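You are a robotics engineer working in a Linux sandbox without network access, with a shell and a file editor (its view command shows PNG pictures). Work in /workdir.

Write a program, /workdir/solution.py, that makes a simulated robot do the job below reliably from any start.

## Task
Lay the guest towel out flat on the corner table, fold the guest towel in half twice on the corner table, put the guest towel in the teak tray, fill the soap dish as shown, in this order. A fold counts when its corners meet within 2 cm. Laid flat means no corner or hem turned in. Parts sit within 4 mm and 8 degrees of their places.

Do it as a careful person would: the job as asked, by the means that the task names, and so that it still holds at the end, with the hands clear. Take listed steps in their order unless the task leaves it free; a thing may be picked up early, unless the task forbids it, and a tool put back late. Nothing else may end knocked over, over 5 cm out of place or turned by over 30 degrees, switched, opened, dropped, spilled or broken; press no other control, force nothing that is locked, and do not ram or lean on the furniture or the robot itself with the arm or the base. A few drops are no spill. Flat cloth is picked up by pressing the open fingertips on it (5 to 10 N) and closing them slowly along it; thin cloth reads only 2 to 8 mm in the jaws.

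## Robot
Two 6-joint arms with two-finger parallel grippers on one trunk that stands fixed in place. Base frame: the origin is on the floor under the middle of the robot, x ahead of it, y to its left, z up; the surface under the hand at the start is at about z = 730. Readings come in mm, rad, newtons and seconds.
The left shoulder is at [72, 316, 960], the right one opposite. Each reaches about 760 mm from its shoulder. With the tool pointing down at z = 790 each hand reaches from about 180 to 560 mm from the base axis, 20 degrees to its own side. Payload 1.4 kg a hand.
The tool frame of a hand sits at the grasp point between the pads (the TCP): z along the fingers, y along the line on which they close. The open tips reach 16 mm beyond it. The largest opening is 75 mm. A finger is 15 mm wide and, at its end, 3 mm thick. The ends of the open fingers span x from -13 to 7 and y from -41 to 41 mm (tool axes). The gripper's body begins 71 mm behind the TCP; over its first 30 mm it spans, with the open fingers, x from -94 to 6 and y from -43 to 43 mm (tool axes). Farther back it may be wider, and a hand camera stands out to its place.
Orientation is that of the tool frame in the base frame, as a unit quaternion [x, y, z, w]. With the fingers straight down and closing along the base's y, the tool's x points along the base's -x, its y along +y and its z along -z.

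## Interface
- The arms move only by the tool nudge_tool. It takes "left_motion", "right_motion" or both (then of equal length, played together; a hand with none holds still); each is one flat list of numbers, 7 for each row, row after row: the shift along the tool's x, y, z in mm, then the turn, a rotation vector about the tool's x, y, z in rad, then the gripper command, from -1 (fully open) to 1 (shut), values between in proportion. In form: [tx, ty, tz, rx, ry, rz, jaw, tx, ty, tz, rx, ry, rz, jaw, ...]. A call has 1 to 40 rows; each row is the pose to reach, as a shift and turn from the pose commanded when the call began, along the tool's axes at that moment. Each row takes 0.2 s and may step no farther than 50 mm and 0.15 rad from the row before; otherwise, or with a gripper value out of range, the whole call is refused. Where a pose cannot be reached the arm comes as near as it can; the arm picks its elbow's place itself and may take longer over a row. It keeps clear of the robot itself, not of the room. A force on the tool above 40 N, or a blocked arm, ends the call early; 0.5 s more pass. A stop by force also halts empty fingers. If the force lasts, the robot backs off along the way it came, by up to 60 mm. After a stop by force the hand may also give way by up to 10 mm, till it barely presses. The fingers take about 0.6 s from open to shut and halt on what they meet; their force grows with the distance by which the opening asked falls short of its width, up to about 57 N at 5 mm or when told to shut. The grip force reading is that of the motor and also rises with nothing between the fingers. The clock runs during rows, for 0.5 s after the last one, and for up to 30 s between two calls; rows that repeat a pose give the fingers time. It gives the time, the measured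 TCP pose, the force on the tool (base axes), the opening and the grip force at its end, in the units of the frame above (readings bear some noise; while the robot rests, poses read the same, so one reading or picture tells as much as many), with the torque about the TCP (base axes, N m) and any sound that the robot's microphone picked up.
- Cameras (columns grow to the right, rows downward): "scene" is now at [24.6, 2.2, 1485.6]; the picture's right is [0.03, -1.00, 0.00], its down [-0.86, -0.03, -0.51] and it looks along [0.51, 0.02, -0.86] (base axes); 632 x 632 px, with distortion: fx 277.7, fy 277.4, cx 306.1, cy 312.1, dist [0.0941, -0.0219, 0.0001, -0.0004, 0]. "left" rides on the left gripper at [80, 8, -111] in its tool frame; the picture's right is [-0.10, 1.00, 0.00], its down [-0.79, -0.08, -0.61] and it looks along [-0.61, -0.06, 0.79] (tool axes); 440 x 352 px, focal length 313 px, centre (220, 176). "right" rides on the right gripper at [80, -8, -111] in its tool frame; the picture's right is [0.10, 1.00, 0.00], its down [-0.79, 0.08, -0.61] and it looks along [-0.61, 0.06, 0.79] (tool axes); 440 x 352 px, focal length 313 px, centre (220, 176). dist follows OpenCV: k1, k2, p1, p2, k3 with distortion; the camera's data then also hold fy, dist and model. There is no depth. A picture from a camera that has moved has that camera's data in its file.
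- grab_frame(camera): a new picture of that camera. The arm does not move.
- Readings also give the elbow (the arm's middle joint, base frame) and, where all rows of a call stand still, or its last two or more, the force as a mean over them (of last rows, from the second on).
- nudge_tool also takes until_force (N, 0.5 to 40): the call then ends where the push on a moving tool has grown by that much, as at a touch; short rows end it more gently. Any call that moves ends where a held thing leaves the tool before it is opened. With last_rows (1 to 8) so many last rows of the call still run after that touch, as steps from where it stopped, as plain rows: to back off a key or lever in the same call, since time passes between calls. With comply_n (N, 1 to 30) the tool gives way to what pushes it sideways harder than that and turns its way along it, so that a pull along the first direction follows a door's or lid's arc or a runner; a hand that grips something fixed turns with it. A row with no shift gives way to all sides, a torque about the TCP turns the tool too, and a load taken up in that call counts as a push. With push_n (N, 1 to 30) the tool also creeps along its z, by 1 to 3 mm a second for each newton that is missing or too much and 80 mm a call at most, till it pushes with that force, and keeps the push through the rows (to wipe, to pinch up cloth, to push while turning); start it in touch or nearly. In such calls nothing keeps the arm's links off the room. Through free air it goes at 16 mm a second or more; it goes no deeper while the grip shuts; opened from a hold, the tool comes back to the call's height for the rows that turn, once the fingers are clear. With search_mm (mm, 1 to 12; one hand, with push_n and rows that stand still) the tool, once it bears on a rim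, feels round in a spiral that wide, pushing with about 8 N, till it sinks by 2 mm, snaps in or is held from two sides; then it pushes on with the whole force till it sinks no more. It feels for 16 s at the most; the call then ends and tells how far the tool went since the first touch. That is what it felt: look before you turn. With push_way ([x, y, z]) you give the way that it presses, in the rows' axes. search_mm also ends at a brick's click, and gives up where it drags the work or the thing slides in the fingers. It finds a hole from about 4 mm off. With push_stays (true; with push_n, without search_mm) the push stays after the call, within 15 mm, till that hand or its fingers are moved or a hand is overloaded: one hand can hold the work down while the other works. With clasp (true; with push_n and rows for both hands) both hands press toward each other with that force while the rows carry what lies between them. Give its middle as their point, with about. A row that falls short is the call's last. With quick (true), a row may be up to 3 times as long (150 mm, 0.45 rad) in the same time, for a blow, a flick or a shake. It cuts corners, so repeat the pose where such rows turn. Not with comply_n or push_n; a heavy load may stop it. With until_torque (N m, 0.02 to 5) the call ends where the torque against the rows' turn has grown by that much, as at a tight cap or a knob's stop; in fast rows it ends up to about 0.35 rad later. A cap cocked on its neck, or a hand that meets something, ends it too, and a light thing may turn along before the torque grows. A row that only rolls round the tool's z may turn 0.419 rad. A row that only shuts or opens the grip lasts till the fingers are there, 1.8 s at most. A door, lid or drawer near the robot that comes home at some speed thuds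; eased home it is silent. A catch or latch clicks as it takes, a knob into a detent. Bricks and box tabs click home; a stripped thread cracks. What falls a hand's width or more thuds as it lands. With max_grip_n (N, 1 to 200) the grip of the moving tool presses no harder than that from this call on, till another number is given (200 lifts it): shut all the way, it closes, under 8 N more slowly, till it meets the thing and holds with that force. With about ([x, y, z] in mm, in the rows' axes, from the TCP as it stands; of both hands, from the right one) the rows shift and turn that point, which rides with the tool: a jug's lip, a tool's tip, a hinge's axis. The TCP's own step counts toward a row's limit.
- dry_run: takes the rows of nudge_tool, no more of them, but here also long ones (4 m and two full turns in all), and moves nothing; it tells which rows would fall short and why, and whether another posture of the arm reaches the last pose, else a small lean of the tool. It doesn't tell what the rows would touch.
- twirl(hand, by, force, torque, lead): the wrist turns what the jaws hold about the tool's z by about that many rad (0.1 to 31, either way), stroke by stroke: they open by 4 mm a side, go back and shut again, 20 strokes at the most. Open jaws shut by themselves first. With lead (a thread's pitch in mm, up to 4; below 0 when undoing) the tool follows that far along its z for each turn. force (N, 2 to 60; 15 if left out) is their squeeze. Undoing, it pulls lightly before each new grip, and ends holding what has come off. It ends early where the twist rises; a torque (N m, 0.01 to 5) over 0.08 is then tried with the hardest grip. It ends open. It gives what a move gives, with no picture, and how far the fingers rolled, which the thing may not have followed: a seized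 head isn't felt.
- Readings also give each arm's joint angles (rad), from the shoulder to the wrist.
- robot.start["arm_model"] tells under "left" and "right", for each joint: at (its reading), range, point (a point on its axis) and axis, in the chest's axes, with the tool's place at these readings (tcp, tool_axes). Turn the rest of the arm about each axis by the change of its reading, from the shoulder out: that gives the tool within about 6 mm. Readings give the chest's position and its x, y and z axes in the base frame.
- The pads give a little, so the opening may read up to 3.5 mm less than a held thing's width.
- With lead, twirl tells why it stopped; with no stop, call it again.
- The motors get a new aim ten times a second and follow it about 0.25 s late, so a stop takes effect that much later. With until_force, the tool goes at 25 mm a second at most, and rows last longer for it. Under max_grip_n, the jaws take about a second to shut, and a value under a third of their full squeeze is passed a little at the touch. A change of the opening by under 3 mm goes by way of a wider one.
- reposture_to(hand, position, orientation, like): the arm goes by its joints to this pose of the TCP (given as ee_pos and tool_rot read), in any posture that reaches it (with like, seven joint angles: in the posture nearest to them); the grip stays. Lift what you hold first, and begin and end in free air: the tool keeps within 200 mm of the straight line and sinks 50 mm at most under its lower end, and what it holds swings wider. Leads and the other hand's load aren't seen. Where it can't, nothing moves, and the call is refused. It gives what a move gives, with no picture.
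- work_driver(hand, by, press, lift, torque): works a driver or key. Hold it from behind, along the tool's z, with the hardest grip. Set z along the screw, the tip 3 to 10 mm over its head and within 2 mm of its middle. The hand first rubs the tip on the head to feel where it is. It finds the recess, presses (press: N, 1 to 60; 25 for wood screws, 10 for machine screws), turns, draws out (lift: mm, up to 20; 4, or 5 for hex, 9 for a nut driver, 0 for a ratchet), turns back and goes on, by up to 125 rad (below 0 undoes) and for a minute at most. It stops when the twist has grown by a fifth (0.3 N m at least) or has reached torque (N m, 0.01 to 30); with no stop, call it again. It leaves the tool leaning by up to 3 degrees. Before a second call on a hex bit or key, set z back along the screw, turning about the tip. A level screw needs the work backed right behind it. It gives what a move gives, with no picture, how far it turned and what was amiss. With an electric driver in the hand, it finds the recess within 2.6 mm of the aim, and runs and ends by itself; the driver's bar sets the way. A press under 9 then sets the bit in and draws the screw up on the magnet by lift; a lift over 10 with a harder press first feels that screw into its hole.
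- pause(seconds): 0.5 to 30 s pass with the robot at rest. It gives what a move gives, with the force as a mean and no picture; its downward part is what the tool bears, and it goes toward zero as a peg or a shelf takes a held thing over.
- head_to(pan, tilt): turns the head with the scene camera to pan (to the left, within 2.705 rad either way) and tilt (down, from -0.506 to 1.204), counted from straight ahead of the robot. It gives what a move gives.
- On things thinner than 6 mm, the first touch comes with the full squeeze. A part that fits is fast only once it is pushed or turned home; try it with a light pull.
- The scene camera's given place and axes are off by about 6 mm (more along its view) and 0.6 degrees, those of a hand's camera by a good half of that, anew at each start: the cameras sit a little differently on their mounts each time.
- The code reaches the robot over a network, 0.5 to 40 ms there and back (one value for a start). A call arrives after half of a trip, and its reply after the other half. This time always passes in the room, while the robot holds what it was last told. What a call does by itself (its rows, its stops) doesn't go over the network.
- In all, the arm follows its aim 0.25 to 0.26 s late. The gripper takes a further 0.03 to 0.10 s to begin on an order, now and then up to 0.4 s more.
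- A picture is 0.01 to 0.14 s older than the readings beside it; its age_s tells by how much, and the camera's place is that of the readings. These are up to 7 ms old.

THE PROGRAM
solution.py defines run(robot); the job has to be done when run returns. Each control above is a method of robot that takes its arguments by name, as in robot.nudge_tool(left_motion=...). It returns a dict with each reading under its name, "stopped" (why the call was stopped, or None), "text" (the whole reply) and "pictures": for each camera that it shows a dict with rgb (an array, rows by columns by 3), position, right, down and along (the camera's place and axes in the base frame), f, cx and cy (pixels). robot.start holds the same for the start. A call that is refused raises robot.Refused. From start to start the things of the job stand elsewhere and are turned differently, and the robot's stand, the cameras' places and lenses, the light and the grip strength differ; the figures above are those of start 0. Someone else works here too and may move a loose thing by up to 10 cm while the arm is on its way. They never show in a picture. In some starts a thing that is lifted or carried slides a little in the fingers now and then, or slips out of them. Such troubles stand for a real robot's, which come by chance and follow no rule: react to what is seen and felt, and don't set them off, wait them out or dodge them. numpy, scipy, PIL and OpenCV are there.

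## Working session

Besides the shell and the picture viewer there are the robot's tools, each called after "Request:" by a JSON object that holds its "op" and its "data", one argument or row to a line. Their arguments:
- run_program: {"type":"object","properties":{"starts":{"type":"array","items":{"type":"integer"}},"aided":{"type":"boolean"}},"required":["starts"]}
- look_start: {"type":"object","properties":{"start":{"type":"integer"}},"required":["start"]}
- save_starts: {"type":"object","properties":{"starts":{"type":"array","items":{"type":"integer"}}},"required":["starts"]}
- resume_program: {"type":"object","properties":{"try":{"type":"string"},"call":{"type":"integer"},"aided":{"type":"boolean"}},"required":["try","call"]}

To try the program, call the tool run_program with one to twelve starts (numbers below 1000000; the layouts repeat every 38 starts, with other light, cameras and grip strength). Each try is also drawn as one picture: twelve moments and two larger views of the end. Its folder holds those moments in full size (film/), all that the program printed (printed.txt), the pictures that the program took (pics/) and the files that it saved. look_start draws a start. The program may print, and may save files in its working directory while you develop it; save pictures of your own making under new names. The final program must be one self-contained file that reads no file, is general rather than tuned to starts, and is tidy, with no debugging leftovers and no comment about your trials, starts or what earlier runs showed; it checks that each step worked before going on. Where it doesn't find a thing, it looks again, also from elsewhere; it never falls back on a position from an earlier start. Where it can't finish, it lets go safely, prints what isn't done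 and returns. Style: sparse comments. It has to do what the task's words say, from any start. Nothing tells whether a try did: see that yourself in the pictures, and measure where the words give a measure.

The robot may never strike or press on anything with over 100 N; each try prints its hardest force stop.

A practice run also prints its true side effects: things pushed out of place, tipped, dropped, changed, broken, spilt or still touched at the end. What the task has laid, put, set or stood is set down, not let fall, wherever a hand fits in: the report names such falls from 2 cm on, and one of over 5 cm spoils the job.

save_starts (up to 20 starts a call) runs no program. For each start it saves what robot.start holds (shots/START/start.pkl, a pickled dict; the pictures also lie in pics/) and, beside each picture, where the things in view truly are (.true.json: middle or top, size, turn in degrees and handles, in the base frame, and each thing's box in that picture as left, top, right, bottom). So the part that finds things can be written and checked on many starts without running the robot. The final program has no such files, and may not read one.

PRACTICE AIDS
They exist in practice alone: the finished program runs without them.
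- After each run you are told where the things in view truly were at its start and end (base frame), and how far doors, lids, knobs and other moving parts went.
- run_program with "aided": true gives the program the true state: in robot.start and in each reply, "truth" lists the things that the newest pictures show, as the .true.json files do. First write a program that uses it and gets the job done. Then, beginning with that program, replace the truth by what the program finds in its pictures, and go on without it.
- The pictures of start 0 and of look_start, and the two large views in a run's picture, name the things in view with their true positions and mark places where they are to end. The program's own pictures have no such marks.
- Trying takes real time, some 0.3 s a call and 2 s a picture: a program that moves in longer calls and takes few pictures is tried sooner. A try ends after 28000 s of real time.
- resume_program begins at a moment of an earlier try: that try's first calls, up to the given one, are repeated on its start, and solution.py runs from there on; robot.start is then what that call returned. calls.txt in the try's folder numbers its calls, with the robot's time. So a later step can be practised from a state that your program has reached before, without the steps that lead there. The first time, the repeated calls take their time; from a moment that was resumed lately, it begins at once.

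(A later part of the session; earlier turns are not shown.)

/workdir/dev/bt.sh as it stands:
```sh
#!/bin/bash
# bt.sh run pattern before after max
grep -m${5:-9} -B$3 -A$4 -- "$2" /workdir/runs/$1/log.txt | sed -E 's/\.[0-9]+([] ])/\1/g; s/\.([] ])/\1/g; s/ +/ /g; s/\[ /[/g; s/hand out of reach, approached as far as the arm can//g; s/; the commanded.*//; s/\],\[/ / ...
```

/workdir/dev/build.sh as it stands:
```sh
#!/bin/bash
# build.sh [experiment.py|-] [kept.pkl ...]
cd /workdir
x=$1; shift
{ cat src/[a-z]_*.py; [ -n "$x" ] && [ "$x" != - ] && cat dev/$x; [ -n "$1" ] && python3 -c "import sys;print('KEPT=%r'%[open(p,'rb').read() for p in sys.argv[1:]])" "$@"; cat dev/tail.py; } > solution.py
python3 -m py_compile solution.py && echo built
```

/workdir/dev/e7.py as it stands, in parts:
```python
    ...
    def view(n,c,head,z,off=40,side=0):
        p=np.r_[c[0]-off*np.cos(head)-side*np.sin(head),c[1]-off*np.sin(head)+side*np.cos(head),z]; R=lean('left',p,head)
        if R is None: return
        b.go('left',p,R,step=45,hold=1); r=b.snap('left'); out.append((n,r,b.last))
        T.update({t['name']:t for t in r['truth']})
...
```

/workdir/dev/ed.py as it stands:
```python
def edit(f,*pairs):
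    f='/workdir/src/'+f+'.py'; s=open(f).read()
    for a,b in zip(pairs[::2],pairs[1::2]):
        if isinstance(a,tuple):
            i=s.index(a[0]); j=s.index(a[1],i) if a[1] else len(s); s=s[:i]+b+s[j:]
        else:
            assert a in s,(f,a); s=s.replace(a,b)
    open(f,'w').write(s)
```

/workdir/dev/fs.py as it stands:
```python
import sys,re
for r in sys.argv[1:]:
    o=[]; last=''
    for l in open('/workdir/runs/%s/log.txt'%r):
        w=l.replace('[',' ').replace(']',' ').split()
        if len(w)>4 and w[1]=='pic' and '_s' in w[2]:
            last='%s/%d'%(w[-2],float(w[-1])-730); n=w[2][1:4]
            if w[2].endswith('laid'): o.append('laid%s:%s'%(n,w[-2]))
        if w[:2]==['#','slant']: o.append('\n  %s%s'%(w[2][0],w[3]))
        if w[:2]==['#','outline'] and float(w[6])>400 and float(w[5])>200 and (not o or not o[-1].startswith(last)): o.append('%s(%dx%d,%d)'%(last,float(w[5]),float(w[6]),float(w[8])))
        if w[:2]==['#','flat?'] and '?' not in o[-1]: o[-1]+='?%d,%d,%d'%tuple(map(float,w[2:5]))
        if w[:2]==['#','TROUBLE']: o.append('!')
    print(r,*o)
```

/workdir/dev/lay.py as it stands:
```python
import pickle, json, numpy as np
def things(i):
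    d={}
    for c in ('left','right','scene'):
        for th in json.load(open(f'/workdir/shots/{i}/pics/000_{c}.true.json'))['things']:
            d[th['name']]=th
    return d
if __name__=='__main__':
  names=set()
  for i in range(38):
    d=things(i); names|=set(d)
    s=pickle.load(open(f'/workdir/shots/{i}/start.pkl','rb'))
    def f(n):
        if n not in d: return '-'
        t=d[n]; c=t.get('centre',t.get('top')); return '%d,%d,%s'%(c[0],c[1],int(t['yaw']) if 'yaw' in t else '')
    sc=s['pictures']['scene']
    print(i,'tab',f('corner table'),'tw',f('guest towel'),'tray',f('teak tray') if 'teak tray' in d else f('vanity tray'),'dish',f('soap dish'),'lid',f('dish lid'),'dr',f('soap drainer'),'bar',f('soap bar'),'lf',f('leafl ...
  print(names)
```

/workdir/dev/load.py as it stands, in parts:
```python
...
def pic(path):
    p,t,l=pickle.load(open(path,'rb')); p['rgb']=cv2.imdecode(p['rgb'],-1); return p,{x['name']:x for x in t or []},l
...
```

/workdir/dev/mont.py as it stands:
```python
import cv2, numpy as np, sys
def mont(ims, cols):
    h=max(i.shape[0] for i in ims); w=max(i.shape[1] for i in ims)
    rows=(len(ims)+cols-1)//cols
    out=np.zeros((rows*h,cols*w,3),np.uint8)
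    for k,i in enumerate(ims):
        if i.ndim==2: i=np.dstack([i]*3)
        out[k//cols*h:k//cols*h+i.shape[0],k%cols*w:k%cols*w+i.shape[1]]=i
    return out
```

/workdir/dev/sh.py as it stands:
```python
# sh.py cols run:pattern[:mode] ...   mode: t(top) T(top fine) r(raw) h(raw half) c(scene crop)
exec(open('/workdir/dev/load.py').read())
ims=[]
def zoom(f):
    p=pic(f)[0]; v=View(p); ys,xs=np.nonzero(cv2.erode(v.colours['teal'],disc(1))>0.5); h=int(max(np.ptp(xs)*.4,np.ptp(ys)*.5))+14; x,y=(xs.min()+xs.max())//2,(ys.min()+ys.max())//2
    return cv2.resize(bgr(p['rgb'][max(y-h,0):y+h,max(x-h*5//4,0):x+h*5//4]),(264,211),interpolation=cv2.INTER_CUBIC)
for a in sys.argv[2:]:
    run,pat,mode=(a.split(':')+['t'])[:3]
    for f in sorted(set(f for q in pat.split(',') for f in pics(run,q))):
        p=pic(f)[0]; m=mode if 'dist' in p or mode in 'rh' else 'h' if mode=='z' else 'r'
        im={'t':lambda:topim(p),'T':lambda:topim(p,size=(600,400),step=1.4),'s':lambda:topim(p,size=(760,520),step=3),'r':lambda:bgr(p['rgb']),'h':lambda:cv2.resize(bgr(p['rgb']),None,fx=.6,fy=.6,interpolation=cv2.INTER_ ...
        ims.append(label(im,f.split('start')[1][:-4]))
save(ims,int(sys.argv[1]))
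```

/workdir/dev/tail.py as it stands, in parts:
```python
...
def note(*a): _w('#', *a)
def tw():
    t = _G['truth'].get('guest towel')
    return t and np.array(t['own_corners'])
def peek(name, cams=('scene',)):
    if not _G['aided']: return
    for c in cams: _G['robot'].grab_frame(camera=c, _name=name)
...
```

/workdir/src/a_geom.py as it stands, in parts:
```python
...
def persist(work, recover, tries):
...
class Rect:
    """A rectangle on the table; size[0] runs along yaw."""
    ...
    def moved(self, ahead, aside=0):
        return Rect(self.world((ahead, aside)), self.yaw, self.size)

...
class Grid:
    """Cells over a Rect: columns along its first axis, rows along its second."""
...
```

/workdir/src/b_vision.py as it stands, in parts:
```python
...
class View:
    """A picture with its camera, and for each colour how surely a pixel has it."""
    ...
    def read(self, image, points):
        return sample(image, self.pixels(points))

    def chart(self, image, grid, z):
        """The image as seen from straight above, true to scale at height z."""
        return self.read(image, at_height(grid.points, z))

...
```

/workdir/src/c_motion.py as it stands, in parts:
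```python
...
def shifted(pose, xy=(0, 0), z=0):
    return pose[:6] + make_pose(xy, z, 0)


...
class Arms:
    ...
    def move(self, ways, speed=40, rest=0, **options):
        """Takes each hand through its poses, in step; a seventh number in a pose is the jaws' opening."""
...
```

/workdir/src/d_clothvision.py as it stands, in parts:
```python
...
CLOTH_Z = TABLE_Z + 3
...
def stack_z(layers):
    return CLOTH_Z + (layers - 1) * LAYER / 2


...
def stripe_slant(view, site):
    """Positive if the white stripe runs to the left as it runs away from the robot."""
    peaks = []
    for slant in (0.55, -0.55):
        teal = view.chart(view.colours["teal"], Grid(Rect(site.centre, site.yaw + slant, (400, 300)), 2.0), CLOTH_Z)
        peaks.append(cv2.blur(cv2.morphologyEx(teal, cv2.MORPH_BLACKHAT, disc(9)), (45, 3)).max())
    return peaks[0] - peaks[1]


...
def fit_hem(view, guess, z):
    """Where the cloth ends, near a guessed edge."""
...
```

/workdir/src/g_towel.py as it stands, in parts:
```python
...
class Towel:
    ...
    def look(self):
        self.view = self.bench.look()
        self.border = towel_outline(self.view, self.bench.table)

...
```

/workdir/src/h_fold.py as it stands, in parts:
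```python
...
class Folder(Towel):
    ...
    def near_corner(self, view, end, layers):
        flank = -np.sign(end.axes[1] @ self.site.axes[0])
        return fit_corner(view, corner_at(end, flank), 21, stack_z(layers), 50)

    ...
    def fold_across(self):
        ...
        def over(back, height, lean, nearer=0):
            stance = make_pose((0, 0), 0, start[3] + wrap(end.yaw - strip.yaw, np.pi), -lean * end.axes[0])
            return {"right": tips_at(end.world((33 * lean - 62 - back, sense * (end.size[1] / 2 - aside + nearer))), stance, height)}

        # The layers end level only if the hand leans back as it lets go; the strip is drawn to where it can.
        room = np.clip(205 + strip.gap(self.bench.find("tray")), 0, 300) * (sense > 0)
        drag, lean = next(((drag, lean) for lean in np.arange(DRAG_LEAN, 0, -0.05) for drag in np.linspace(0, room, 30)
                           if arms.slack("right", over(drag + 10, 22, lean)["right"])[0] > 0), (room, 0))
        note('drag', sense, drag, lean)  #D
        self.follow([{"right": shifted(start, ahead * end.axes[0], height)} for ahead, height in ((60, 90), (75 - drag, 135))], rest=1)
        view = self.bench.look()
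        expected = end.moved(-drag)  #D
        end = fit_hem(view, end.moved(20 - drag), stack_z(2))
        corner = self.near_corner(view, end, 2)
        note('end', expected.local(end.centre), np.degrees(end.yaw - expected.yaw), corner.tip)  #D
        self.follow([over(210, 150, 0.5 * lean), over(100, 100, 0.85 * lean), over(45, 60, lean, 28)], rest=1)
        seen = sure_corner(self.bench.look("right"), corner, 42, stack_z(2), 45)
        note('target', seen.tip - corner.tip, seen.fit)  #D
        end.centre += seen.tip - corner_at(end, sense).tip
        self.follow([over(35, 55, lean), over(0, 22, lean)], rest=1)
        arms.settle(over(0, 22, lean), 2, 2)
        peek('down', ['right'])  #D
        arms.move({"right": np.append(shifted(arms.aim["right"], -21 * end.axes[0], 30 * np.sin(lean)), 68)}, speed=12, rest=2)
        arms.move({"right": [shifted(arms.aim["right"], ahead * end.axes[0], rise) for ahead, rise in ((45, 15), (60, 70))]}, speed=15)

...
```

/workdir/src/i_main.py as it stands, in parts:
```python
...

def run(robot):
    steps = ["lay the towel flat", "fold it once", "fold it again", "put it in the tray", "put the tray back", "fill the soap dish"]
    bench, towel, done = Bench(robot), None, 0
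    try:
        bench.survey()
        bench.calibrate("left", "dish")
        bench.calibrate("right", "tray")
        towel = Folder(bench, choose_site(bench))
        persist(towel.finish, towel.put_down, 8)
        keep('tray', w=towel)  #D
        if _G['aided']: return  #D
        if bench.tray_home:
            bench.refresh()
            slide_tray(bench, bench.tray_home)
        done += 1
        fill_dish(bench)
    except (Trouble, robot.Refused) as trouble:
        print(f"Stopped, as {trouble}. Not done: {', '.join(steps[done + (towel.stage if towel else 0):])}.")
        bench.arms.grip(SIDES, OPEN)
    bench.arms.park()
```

View /workdir/v/s.png

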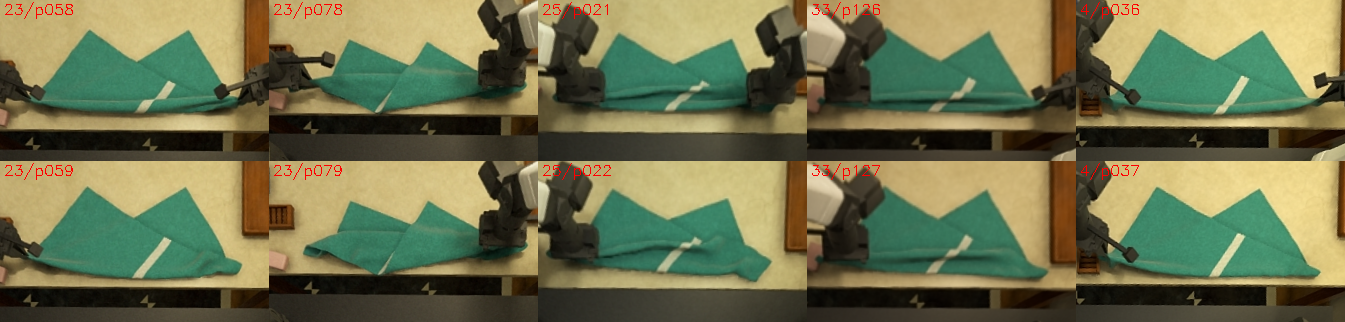

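```bash
cd /workdir; cat > /tmp/e.py <<'EOF'
exec(open('dev/ed.py').read())
edit('d_clothvision',
('        teal = view.chart(view.colours["teal"], Grid(Rect(site.centre', '    return peaks[0]'), '''        teal = view.chart(view.colours["teal"], Grid(Rect(site.centre, site.yaw + slant, (440, 400)), 2.0), CLOTH_Z)
        line = np.minimum(teal[:-18], teal[18:]) - teal[9:-9]
        peaks.append(cv2.blur(line, (40, 3)).max())
''')
EOF
python3 /tmp/e.py; cd dev; python3 - <<'EOF'
exec(open('load.py').read())
for fs,side,ok in pickle.load(open('slants.pkl','rb')):
    K=np.array(pic(fs[0])[1]['guest towel']['own_corners'])
    print(fs[0][17:-6],side[0],*['%.2f'%stripe_slant(View(pic(f)[0]),Rect(K.mean(0),0,(300,500))) for f in fs],ok,end=' | ')
EOF
cd ..; grep -h "^# \(pinch\|stretch\|EMPTY\)" runs/067_start{25,4}/log.txt | awk '/pinch/{printf "\n%s ",$3} /stretch/{printf "%d/%d ",$3,$4} /EMPTY/{printf "EMPTY"}' | paste -sd' ' | fold -w 200; for r in 4 12 33; do dev/bt.sh 067_start$r EMPTY 7 0 5 130 | grep "pinch\|n6" ; done
```

```text
12/p025 l -0.85 -0.86 0.81 | 23/p029 l -0.53 -0.52 0.81 | 23/p058 r -0.57 -0.87 0.5 | 23/p078 l -0.32 -0.19 0.62 | 23/p095 l -0.87 -0.88 0.92 | 25/p021 r -0.34 -0.61 0.48 | 25/p046 l -0.80 -0.87 0.84 | 33/p022 l -0.53 -0.66 0.87 | 33/p048 l -0.63 -0.65 0.87 | 33/p074 l -0.61 -0.87 0.92 | 33/p100 l -0.72 -0.88 0.92 | 33/p126 r -0.49 -0.47 0.46 | 33/p143 r 0.45 0.51 0.79 | 33/p163 r 0.71 0.71 0.86 | 4/p036 r -0.89 -0.89 0.48 | 4/p053 l -0.87 -0.88 0.9 | 4/p085 l -0.97 -1.00 0.72 | 4/p106 l -0.87 -0.93 0.68 | 4/p127 r 0.88 0.88 0.9 | 7/p022 l -0.67 -0.87 0.8 | 7/p039 l -0.62 -0.89 0.91 |  right  left 291/294 316/315 341/339 366/364 391/390 416/412 441/439 466/462 491/485 516/507 541/525  right 358/360 383/382 408/403 433/415  right  left 263/265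 288/286 313/310 338/334 363/362 388/386
 413/408 438/431 463/454 488/477 513/496  right 278/277 303/299 328/323 353/350 378/374 403/398 428/421 453/445 478/466  left 308/306 333/329 358/355 383/381 408/403 433/428 458/453 483/477 508/501 53
3/522 558/541  left 352/352 377/376 402/397 427/409  right  left 346/349 371/375 396/396 421/421 446/446 471/472 496/494 521/516 546/539 571/557  right 367/368 392/390 417/410 442/420  right  left 331
/328 356/353 381/376 406/402 431/426 456/452 481/476 506/501 531/523 556/545 581/561  left EMPTY left 413/412 438/435 463/456 488/465  left  right 276/278 301/301 326/324 351/348 376/372 401/398 426/4
22 451/445 476/464  left 309/313 334/333 359/360 384/382 409/408 434/431 459/454 484/480 509/499 534/519  left EMPTY left 424/427 449/449 474/470 499/482  left  right 339/335 364/359 389/381 414/405 4
39/433 464/454 489/484 514/503  left 396/396 421/420 446/444 471/461 496/473  right  left EMPTY left 330/332 355/361 380/385 405/407 430/431 455/456 480/478 505/498 530/523 555/541  right EMPTY right 
364/366 389/387 414/412 439/421 
# pinch left [495 -33] seen [15 -24] fit 0 [14 92 14 8 2]
229 t366 l n6 [467 -72 754] [14 15 -3] F [-2 2 5] g 1.2
361 t613 l n6 [488 -54 754] [20 19 -1] F [2 -1 6] g 0.0
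# pinch left [351 -135] seen [10 -19] fit 0 [87 95 57 0 0 ]
496 t850 l n6 [370 -195 756] [57 4 -13] F [1 -1 5] g 0.0
531 t912 r n6 [474 -316 749] [-16 4 0] F [0 0 5] g 0.0
# pinch left [490 14] seen [5 -6] fit 0 [21 93 22 6 2]
99 t168 l n6 [454 -9 751] [23 5 0] F [-2 1 4] g 1.4
# pinch left [413 -117] seen [-3 -15 ] fit 1 [71 90 55 1 -3]
50 t102 l n6 [403 -178 761] [55 6 -13] F [-4 5 6] g 0.0
```

```bash
cd /workdir; for r in 4 7 12; do tac runs/067_start$r/log.txt | sed '/^# drag/q' | tac | sed '/keep q/q' | grep -v "pic p..._r\|n2[0-9] " | sed -E 's/\.[0-9]+([] ])/\1/g; s/\.([] ])/\1/g; s/ +/ /g; s/\[ /[/g; s/\],\[/ /g' | cut -c1-150; done; python3 dev/sh.py 6 067_start4:15[6-9]_,16[0-1]_:z 067_start7:06[2-7]_:z
```

```text
# drag -1 0 0.8
601 t1040 r n9 [339 -37 877] [1 2 -4] F [-1 1 -1] g 8.2
602 pic p147_s [[320,-17,867 298,-433,733 273,-430,734 308,-9,864]] 0 890.0
# end [1 5] -18 [275 -409 ]
# target [-7 16 ] 0.4
605 t1047 r n5 [330 -387 765] [-18 17 43] F [0 2 0] g 7.8
606 t1047 r n1 [332 -388 765] [-18 17 43] F [-1 1 1] g 7.8
608 t1050 r n8 [341 -370 787] [-19 17 43] F [0 -1 -1] g 68.2
609 t1052 r n8 [320 -425 854] [-19 17 43] F [-2 4 -1] g 68.2
610 pic p150_s_fold2 [[293,-405,753 294,-437,733 269,-434,734 267,-393,752]] 0 767.0
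611 t1056 r n17 [334 -482 1210] [-34 74 -49] F [0 -1 1] g 68.2
612 pic p151_s [[293,-405,753 294,-437,733 269,-434,734 267,-393,752]] 0 767.0
# outline [340 -300] -2 [160 250] dent 17.9
@ keep q call 612
# drag 1 246 0.65
233 t381 r n18 [349 -405 888] [1 -1 4] F [-1 2 0] g 7.5
234 pic p061_s [[263,-7,734 309,-440,879 319,-417,857 280,-10,733]] 0 891.0
# end [12 13] 0 [260 -10]
# target [0 -11] 0.53
237 t388 r n6 [321 -53 772] [3 2 -39] F [-2 -2 1] g 7.3
238 t388 r n1 [322 -52 769] [2 2 -39] F [-2 -3 3] g 7.3
239 t389 r n1 [322 -52 768] [3 2 -39] F [1 -2 1] g 7.3
241 t392 r n8 [322 -66 778 ] [2 3 -38] F [0 2 0] g 67.6
242 t394 r n8 [322 -8 845] [2 11 -29] F [-1 -2 -2] g 67.6
243 pic p064_s_fold2 [[270,6,734 259,-9,733 284,-17,750 287,3,733]] 0 763.0
244 t397 r n15 [381 -374 1207 ] [-12 82 -20] F [0 1 -1] g 67.6
245 pic p065_s [[270,6,734 259,-9,733 284,-17,750 287,3,733]] 0 763.0
# outline [338 -125] 0 [166 253] dent 20.34
@ keep q call 245
# drag 1 237 0.8
201 t373 r n18 [347 -514 885] [-3 -2 6] F [-1 2 -1] g 7.3
202 pic p051_s [[300,-119,733 297,-549,869 317,-532,853 318,-122,733]] 0 890.0
# end [0 4] 0 [297 -112]
# target [2 -10] 0.53
205 t380 r n6 [358 -152 770] [-2 -4 -47] F [-1 -2 1] g 6.6
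206 t381 r n1 [358 -149 768] [-2 -4 -48] F [-5 -6 3] g 6.6
207 t381 r n1 [357 -149 765] [-2 -4 -47] F [1 0 0] g 6.6
209 t384 r n8 [356 -166 782] [-2 -4 -46] F [1 2 -1] g 67.9
210 t386 r n8 [360 -106 848] [-3 5 -38] F [-1 -1 0] g 68.2
211 pic p054_s_fold2 [[309,-103,733 298,-104,733 323,-114,749 329,-107,733]] 0 764.0
212 t389 r n14 [350 -454 1206] [-27 74 -38] F [0 1 0] g 68.2
213 pic p055_s [[309,-103,733 298,-104,733 323,-114,749 329,-107,733]] 0 764.0
# outline [368 -224] -5 [164 242] dent 18.86
@ keep q call 213
```

View /workdir/v/s.png

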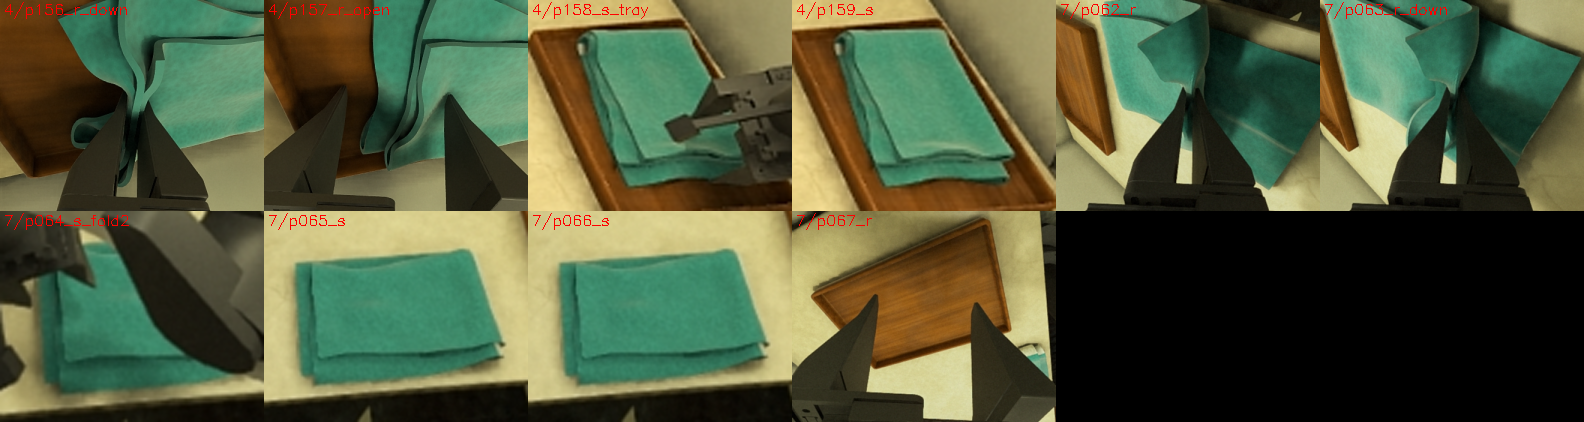

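```bash
cd /workdir; cat > /tmp/e.py <<'EOF'
exec(open('dev/ed.py').read())
edit('h_fold',
('        view = self.bench.look()\n        expected = end', "        note('end', expected"), '''        expected = end.moved(-drag)  #D
        if drag:
            self.view = self.bench.look()
            end = fit_hem(self.view, end.moved(20 - drag), stack_z(2))
        corner = self.near_corner(self.view, end, 2)
''', '33 * lean - 62 - back', '33 * lean - 57 - back', "        peek('down', ['right'])  #D\n        arms.move({\"right\": np.append(shifted(arms.aim[\"right\"], -21", "        peek('down', ['right']); note('K', tw())  #D\n        arms.move({\"right\": np.append(shifted(arms.aim[\"right\"], -21")
edit('i_main','        persist(towel.finish, towel.put_down, 8)\n','        persist(towel.finish, towel.put_down, TOWEL_TRIES)\n', 'def run(robot):','TOWEL_TRIES = 8\nTOWEL_TRIES = 2  #D\n\n\ndef run(robot):')
EOF
python3 /tmp/e.py; sed -i "s/note('K', tw())/note('K', *(tw() if _G['aided'] else []))/" src/h_fold.py; sed -n '/def flaws/,/def make_room/p' src/g_towel.py; dev/build.sh -
```

```text
    def flaws(self, box):
        """For each corner how far it is from lying flat; up to one will do."""
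        tips = {(row, side): self.corner_of(box, row, side).tip for row in (1, -1) for side in SIDES}
        rim = box.outline(20)
        dents, flaws = norm(rim[:, None] - self.border).min(1), {}
        for (row, side), tip in tips.items():
            width, length = norm(tip - tips[-row, side]), norm(tip - tips[row, OTHER[side]])
            dent = dents[(box.local(rim) * [row, SIGNS[side]] >= 0).all(1)].max()
            own = max(dent / 24, norm(self.border - tip).min() / 13)
            flaws[row, side] = max((TOWEL_WIDTH - width) / 16, (TOWEL_LENGTH - length) / 13, own), own
        note('flaws', np.array(list(flaws.values())).ravel())  #D
        return flaws

    def flatten(self, strokes=0):
        """Smooths the towel if it lies open on its site, and tells whether it then lies flat."""
        row = -1
        for left in reversed(range(strokes + 1)):
            box, dent = self.outline()
            if np.abs(self.site.size - box.size).max() > 70 or dent > 100 or norm(box.centre - self.site.centre) > 100:
                break
            flaws = self.flaws(box)
            if max(flaws.values())[0] < 1:
                return True
            if left:
                row = max(flaws, key=lambda corner: flaws[corner][1] - 0.5 * (corner[0] == row))[0]
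                self.smooth(box, row)
        return False

    def make_room(self):
built
```

Request:
{"op": "run_program", "data": {
  "starts": [2,10,17,31,21,16],
  "aided": true
}}

```text
start 2: the program ran to its end; ended at 310 s after 150 calls; force stops 0; side effects: none; picture: runs/078_start2/film.png
truly, at the start (base frame, mm): guest towel middle [342.0, -125.0, 753.0], its own corners [[376.0, -24.0, 733.0], [297.0, -169.0, 733.0], [317.0, -290.0, 733.0], [432.0, -25.0, 733.0]], 24% lying open; corner table top [495.0, -170.0, 730.0], turned -90.0 degrees; vanity tray top [424.0, -401.0, 736.0], turned -89.0 degrees; soap drainer middle [317.0, 299.0, 741.0], turned 66.0 degrees; soap bar middle [333.0, 147.0, 740.0], turned -42.0 degrees; dish lid middle [533.0, 249.0, 756.0], turned 95.0 degrees; soap dish middle [432.0, 220.0, 738.0], turned -90.0 degrees; teak tray middle [424.0, -401.0, 744.0], turned -89.0 degrees
truly, at the end (base frame, mm): guest towel middle [405.0, -600.0, 752.0], its own corners [[289.0, -534.0, 742.0], [297.0, -557.0, 739.0], [328.0, -550.0, 744.0], [284.0, -548.0, 754.0]], 26% lying open; corner table top [495.0, -170.0, 730.0], turned -90.0 degrees; vanity tray top [416.0, -598.0, 736.0], turned -91.0 degrees; soap drainer middle [317.0, 299.0, 741.0], turned 66.0 degrees; soap bar middle [333.0, 147.0, 740.0], turned -42.0 degrees; dish lid middle [533.0, 249.0, 756.0], turned 95.0 degrees
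fold1 30[11,5,-6] 21[4,-1,-7]
fold2 10[21,-8,5] 23[18,-10,-23] 30[8,2,21] 21[5,0,-7]
tray 10[8,-23,-3] 23[44,-2,-10] 30[-5,-14,12] 21[31,7,5]
calls 150 sim 310.2 real 1162

start 10: the program ran to its end; ended at 507 s after 275 calls; force stops 0; side effects: none; picture: runs/078_start10/film.png
truly, at the start (base frame, mm): guest towel middle [429.0, 26.0, 752.0], its own corners [[458.0, 129.0, 733.0], [386.0, -21.0, 733.0], [411.0, -149.0, 733.0], [513.0, 133.0, 733.0]], 24% lying open; corner table top [495.0, -70.0, 730.0], turned -90.0 degrees; vanity tray top [441.0, -382.0, 736.0], turned -101.0 degrees; soap drainer middle [322.0, 196.0, 741.0], turned 147.0 degrees; soap bar middle [271.0, 344.0, 740.0], turned 172.0 degrees; dish lid middle [524.0, 268.0, 756.0], turned -99.0 degrees; soap dish middle [432.0, 320.0, 738.0], turned -90.0 degrees; teak tray middle [441.0, -382.0, 744.0], turned -101.0 degrees
truly, at the end (base frame, mm): guest towel middle [421.0, -504.0, 750.0], its own corners [[309.0, -523.0, 739.0], [291.0, -547.0, 750.0], [292.0, -567.0, 739.0], [291.0, -539.0, 739.0]], 27% lying open; corner table top [495.0, -70.0, 730.0], turned -90.0 degrees; vanity tray top [443.0, -500.0, 736.0], turned -90.0 degrees; soap drainer middle [296.0, 227.0, 741.0], turned 89.0 degrees; soap bar middle [271.0, 344.0, 740.0], turned 172.0 degrees; dish lid middle [524.0, 268.0, 756.0], turned -99.0 degrees
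! towel is not in the fing
empty
fold1 30[-12,4,4] 21[-5,3,5]
fold2 10[-13,0,17] 23[-19,-5,-2] 30[-13,4,5] 21[-19,-1,-14]
tray 10[-18,-24,11] 23[1,-28,0] 30[-18,-16,0] 21[1,-20,-11]
calls 275 sim 507.1 real 1704

start 17: the program ran to its end; ended at 314 s after 159 calls; force stops 0; side effects: none; picture: runs/078_start17/film.png
truly, at the start (base frame, mm): guest towel middle [376.0, 196.0, 753.0], its own corners [[378.0, 302.0, 733.0], [349.0, 139.0, 733.0], [409.0, 27.0, 733.0], [420.0, 320.0, 733.0]], 23% lying open; corner table top [495.0, 80.0, 730.0], turned -90.0 degrees; vanity tray top [439.0, -254.0, 736.0], turned -74.0 degrees; soap drainer middle [289.0, 532.0, 741.0], turned 136.0 degrees; soap bar middle [341.0, 408.0, 740.0], turned -4.0 degrees; dish lid middle [541.0, 511.0, 756.0], turned -94.0 degrees; soap dish middle [432.0, 470.0, 738.0], turned -90.0 degrees; teak tray middle [439.0, -254.0, 744.0], turned -74.0 degrees
truly, at the end (base frame, mm): guest towel middle [419.0, -343.0, 748.0], its own corners [[295.0, -418.0, 744.0], [299.0, -420.0, 749.0], [309.0, -402.0, 757.0], [302.0, -414.0, 739.0]], 26% lying open; corner table top [495.0, 80.0, 730.0], turned -90.0 degrees; vanity tray top [440.0, -347.0, 736.0], turned -89.0 degrees; soap drainer middle [289.0, 532.0, 741.0], turned 136.0 degrees; soap bar middle [341.0, 408.0, 740.0], turned -4.0 degrees; dish lid middle [541.0, 511.0, 756.0], turned -94.0 degrees
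fold1 30[3,-4,-5] 21[13,-5,-7]
fold2 10[2,3,7] 23[16,-5,21] 30[6,-4,-5] 21[20,-12,9]
tray 10[4,-2,5] 23[7,12,18] 30[7,4,-5] 21[10,18,8]
calls 159 sim 314.1 real 1108

start 31: the program ran to its end; ended at 255 s after 148 calls; force stops 1, the hardest at 40 N; side effects: none; picture: runs/078_start31/film.png
truly, at the start (base frame, mm): guest towel middle [433.0, -314.0, 753.0], its own corners [[442.0, -208.0, 733.0], [400.0, -369.0, 733.0], [447.0, -489.0, 733.0], [500.0, -206.0, 733.0]], 24% lying open; corner table top [495.0, -370.0, 730.0], turned -90.0 degrees; soap drainer middle [327.0, 115.0, 741.0], turned -116.0 degrees; soap bar middle [286.0, -11.0, 740.0], turned -118.0 degrees; dish lid middle [526.0, -84.0, 756.0], turned -98.0 degrees; soap dish middle [432.0, 20.0, 738.0], turned -90.0 degrees; teak tray middle [508.0, -659.0, 744.0], turned -110.0 degrees
truly, at the end (base frame, mm): guest towel middle [330.0, -520.0, 748.0], its own corners [[323.0, -286.0, 736.0], [352.0, -676.0, 734.0], [345.0, -606.0, 801.0], [435.0, -517.0, 734.0]], 29% lying open; corner table top [495.0, -370.0, 730.0], turned -90.0 degrees; vanity tray top [512.0, -794.0, 736.0], turned -93.0 degrees; soap drainer middle [327.0, 115.0, 741.0], turned -116.0 degrees; soap bar middle [286.0, -11.0, 740.0], turned -118.0 degrees; dish lid middle [519.0, 109.0, 756.0], turned -70.0 degrees
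! tray did not slide to it
! tray did not slide to it
! tray did not slide to it
! tray did not slide to it
! tray did not slide to it
empty
! towel's corner is not wh
Stopped, as the towel's corner is not where it was. Not done: lay the towel flat, fold it once, fold it again, put it in the tray, put the tray back, fill the soap dish.
calls 148 sim 254.5 real 683

start 21: the program ran to its end; ended at 487 s after 273 calls; force stops 0; side effects: none; picture: runs/078_start21/film.png
truly, at the start (base frame, mm): guest towel middle [343.0, -119.0, 753.0], its own corners [[365.0, -15.0, 733.0], [303.0, -168.0, 733.0], [340.0, -292.0, 733.0], [422.0, -10.0, 733.0]], 24% lying open; corner table top [445.0, -120.0, 730.0], turned -90.0 degrees; vanity tray top [378.0, -411.0, 736.0], turned -83.0 degrees; soap drainer middle [229.0, 205.0, 741.0], turned -122.0 degrees; soap bar middle [375.0, 122.0, 740.0], turned -1.0 degrees; dish lid middle [484.0, 373.0, 756.0], turned 101.0 degrees; soap dish middle [382.0, 270.0, 738.0], turned -90.0 degrees; teak tray middle [378.0, -411.0, 744.0], turned -83.0 degrees; leaflet middle [650.0, 180.0, 863.0], turned -90.0 degrees
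truly, at the end (base frame, mm): guest towel middle [332.0, -180.0, 733.0], its own corners [[451.0, -427.0, 735.0], [505.0, 48.0, 738.0], [216.0, 85.0, 733.0], [228.0, -350.0, 733.0]], 97% lying open; corner table top [445.0, -120.0, 730.0], turned -90.0 degrees; vanity tray top [377.0, -542.0, 736.0], turned -89.0 degrees; soap drainer middle [229.0, 205.0, 741.0], turned -122.0 degrees; soap bar middle [384.0, 155.0, 740.0], turned 0.0 degrees; dish lid middle [484.0, 373.0, 756.0], turned 101.0 degrees
! towel is not in the fing
! towel does not lie flat
Stopped, as the towel does not lie flat. Not done: lay the towel flat, fold it once, fold it again, put it in the tray, put the tray back, fill the soap dish.
calls 273 sim 486.6 real 1484

start 16: the program ran to its end; ended at 344 s after 202 calls; force stops 0; side effects: none; picture: runs/078_start16/film.png
truly, at the start (base frame, mm): guest towel middle [521.0, 103.0, 753.0], its own corners [[582.0, 192.0, 733.0], [467.0, 72.0, 733.0], [448.0, -56.0, 733.0], [627.0, 181.0, 733.0]], 24% lying open; vanity tray top [504.0, -228.0, 736.0], turned -97.0 degrees; soap drainer middle [421.0, 508.0, 741.0], turned 173.0 degrees; soap bar middle [575.0, 323.0, 740.0], turned -100.0 degrees; dish lid middle [618.0, 570.0, 756.0], turned -95.0 degrees; teak tray middle [504.0, -228.0, 744.0], turned -97.0 degrees
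truly, at the end (base frame, mm): guest towel middle [519.0, -326.0, 754.0], its own corners [[414.0, -398.0, 739.0], [389.0, -407.0, 739.0], [390.0, -395.0, 749.0], [549.0, -257.0, 739.0]], 24% lying open; corner table top [595.0, 80.0, 730.0], turned -90.0 degrees; vanity tray top [503.0, -342.0, 736.0], turned -90.0 degrees; soap drainer middle [421.0, 508.0, 741.0], turned 173.0 degrees; soap bar middle [426.0, 374.0, 740.0], turned -88.0 degrees; dish lid middle [618.0, 570.0, 756.0], turned -95.0 degrees
! bar is not where it was
fold1 30[1,-4,-7] 21[8,-4,-7]
fold2 10[-8,-1,3] 23[-1,-13,20] 30[4,-4,-6] 21[11,-16,11]
tray 10[-25,-9,0] 21[1,12,10]
calls 202 sim 344.1 real 1093
```

```bash
cd /workdir; sed -i "s/if w\[:2\]==\['#','flat?'\].*/if w[:2]==['#','smooth']: o.append('>'+w[2])/" dev/fs.py; python3 dev/fs.py 078_start{2,10,17,31,21,16}
```

```text
078_start2 
  l-0.89 laid024:0.92 0.98/10(303x500,15)
078_start10 
  l-0.54 ! 
  r0.67 laid045:0.9 0.98/12(303x494,19)
078_start17 
  l-0.52 laid024:0.9 0.98/13(311x502,20)
078_start31 ! ! ! ! ! !
078_start21 
  l-0.45 ! 
  r0.82 laid044:0.84 0.92/29(312x487,59) >-1 0.97/17(299x499,56) >-1 0.99/17(298x500,57) >-1 0.98/17(295x501,54) >-1 0.98/16(295x503,55) >-1 0.97/16(294x504,53) >-1 0.97/15(293x505,52) !
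078_start16 ! 
  l-0.87 laid031:0.84 0.97/15(306x501,23)
```

```bash
cd /workdir; for r in 10 21; do dev/bt.sh 078_start$r "TROUBLE the towel is not in" 8 0 1 200; done; grep "^# tray\|!! " runs/078_start31/log.txt | cut -c1-170 | head -14; python3 dev/sh.py 6 078_start{2,10,16}:r_held,r_down,r_open,s_tray:z
```

```text
# stretch 410 407.83
110 t179 l n1 [387 101 1067] [45 12 -8] F [3 -3 2] g 2 r n1 [390 -324 1067] [-30 15 2] F [-5 1 -5] g 4.4
# stretch 435 426.11
111 t180 l n1 [388 106 1069] [45 12 -9] F [0 -3 -1] g 2 r n1 [389 -329 1069] [-30 14 3] F [-1 3 -1] g 4.4
# stretch 460 436.4
112 t186 l n40 [519 99 1070] [45 27 -15] F [1 0 0] g 0 r n40 [518 -324 1062] [-30 30 0] F [-3 1 -2] g 4 !! stopped in row 28 (left hand): the held thing left the tool
113 t190 l n14 [256 102 1002 ] [46 0 0] F [-2 2 -2] g 0 r n14 [265 -320 1001] [-29 4 2] F [-4 -1 -3] g 4.4
114 t194 l n14 [547 101 1063] [45 28 -15] F [9 -1 4] g 0 r n14 [554 -322 1071] [-30 33 0] F [2 0 1] g 4.4
# TROUBLE the towel is not in the fingers
# stretch 396 394.81
108 t175 l n1 [381 39 1066] [45 9 -14] F [2 -2 1] g 4 r n1 [379 -379 1066] [-50 11 -9] F [0 0 -1] g 4.2
# stretch 421 419.21
109 t175 l n1 [382 45 1069] [45 12 -10] F [-6 1 -4] g 4 r n1 [378 -384 1066] [-50 11 -7] F [-3 2 -3] g 4.2
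# stretch 446 430.13
110 t181 l n40 [527 42 976] [45 17 -13] F [1 0 1] g 0 r n40 [524 -385 979] [-51 13 -3] F [2 -1 2] g 4 !! stopped in row 23 (left hand): the held thing left the tool
111 t185 l n19 [305 41 971] [45 -1 -2] F [-2 1 1] g 0 r n19 [305 -380 971] [-49 -2 -1] F [-5 1 -3] g 4.2
112 t188 l n12 [542 38 1065] [45 29 -19] F [4 -2 2] g 0 r n12 [538 -380 1059] [-49 27 -3] F [-7 2 -5] g 4.2
# TROUBLE the towel is not in the fingers
# tray seen [-12.6 -14.9  25. ] 0.38
# tray off [  -3.3 -140.     0.4]
# tray seen [ 14.8 -25.2  27.5] 0.47
# tray off [  -5.8 -145.     0.4]
# tray seen [ 16.9 -23.   22.2] 0.73
# tray off [  -6.3 -143.5    0.4]
# tray seen [-10.3 -16.9  25.1] 0.34
65 t103  r n3 [ 552.6 -581.   761. ] [-26  18 -10] F [10 -5  0] g 0.0 !! stopped in row 3 (right hand): the force on the tool passed its limit at 40 N (the readings are f
# tray off [ -10.7 -150.5    0.4]
# tray seen [ 16.4 -23.3  24.1] 0.34
# tray off [7.  5.5 0.1]
129 t206  l n1 [ 305.4 -392.2  790.3] [-97  23 -60] F [ 1 -2  0] g 51.5 !! None ['left hand out of reach, approached as far as the arm can: row 1 (row 1: the arm is stret
131 t209  l n6 [ 304.8 -391.6  786.6] [-96  27 -60] F [-1  3  4] g 51.3 !! None ['left hand out of reach, approached as far as the arm can: row 2 (row 2: the arm is stret
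134 t212  l n3 [ 304.5 -386.9  781.1] [-97  21 -59] F [0 0 6] g 51.1 !! None ['left hand out of reach, approached as far as the arm can: row 3 (row 3: the arm is stretche
```

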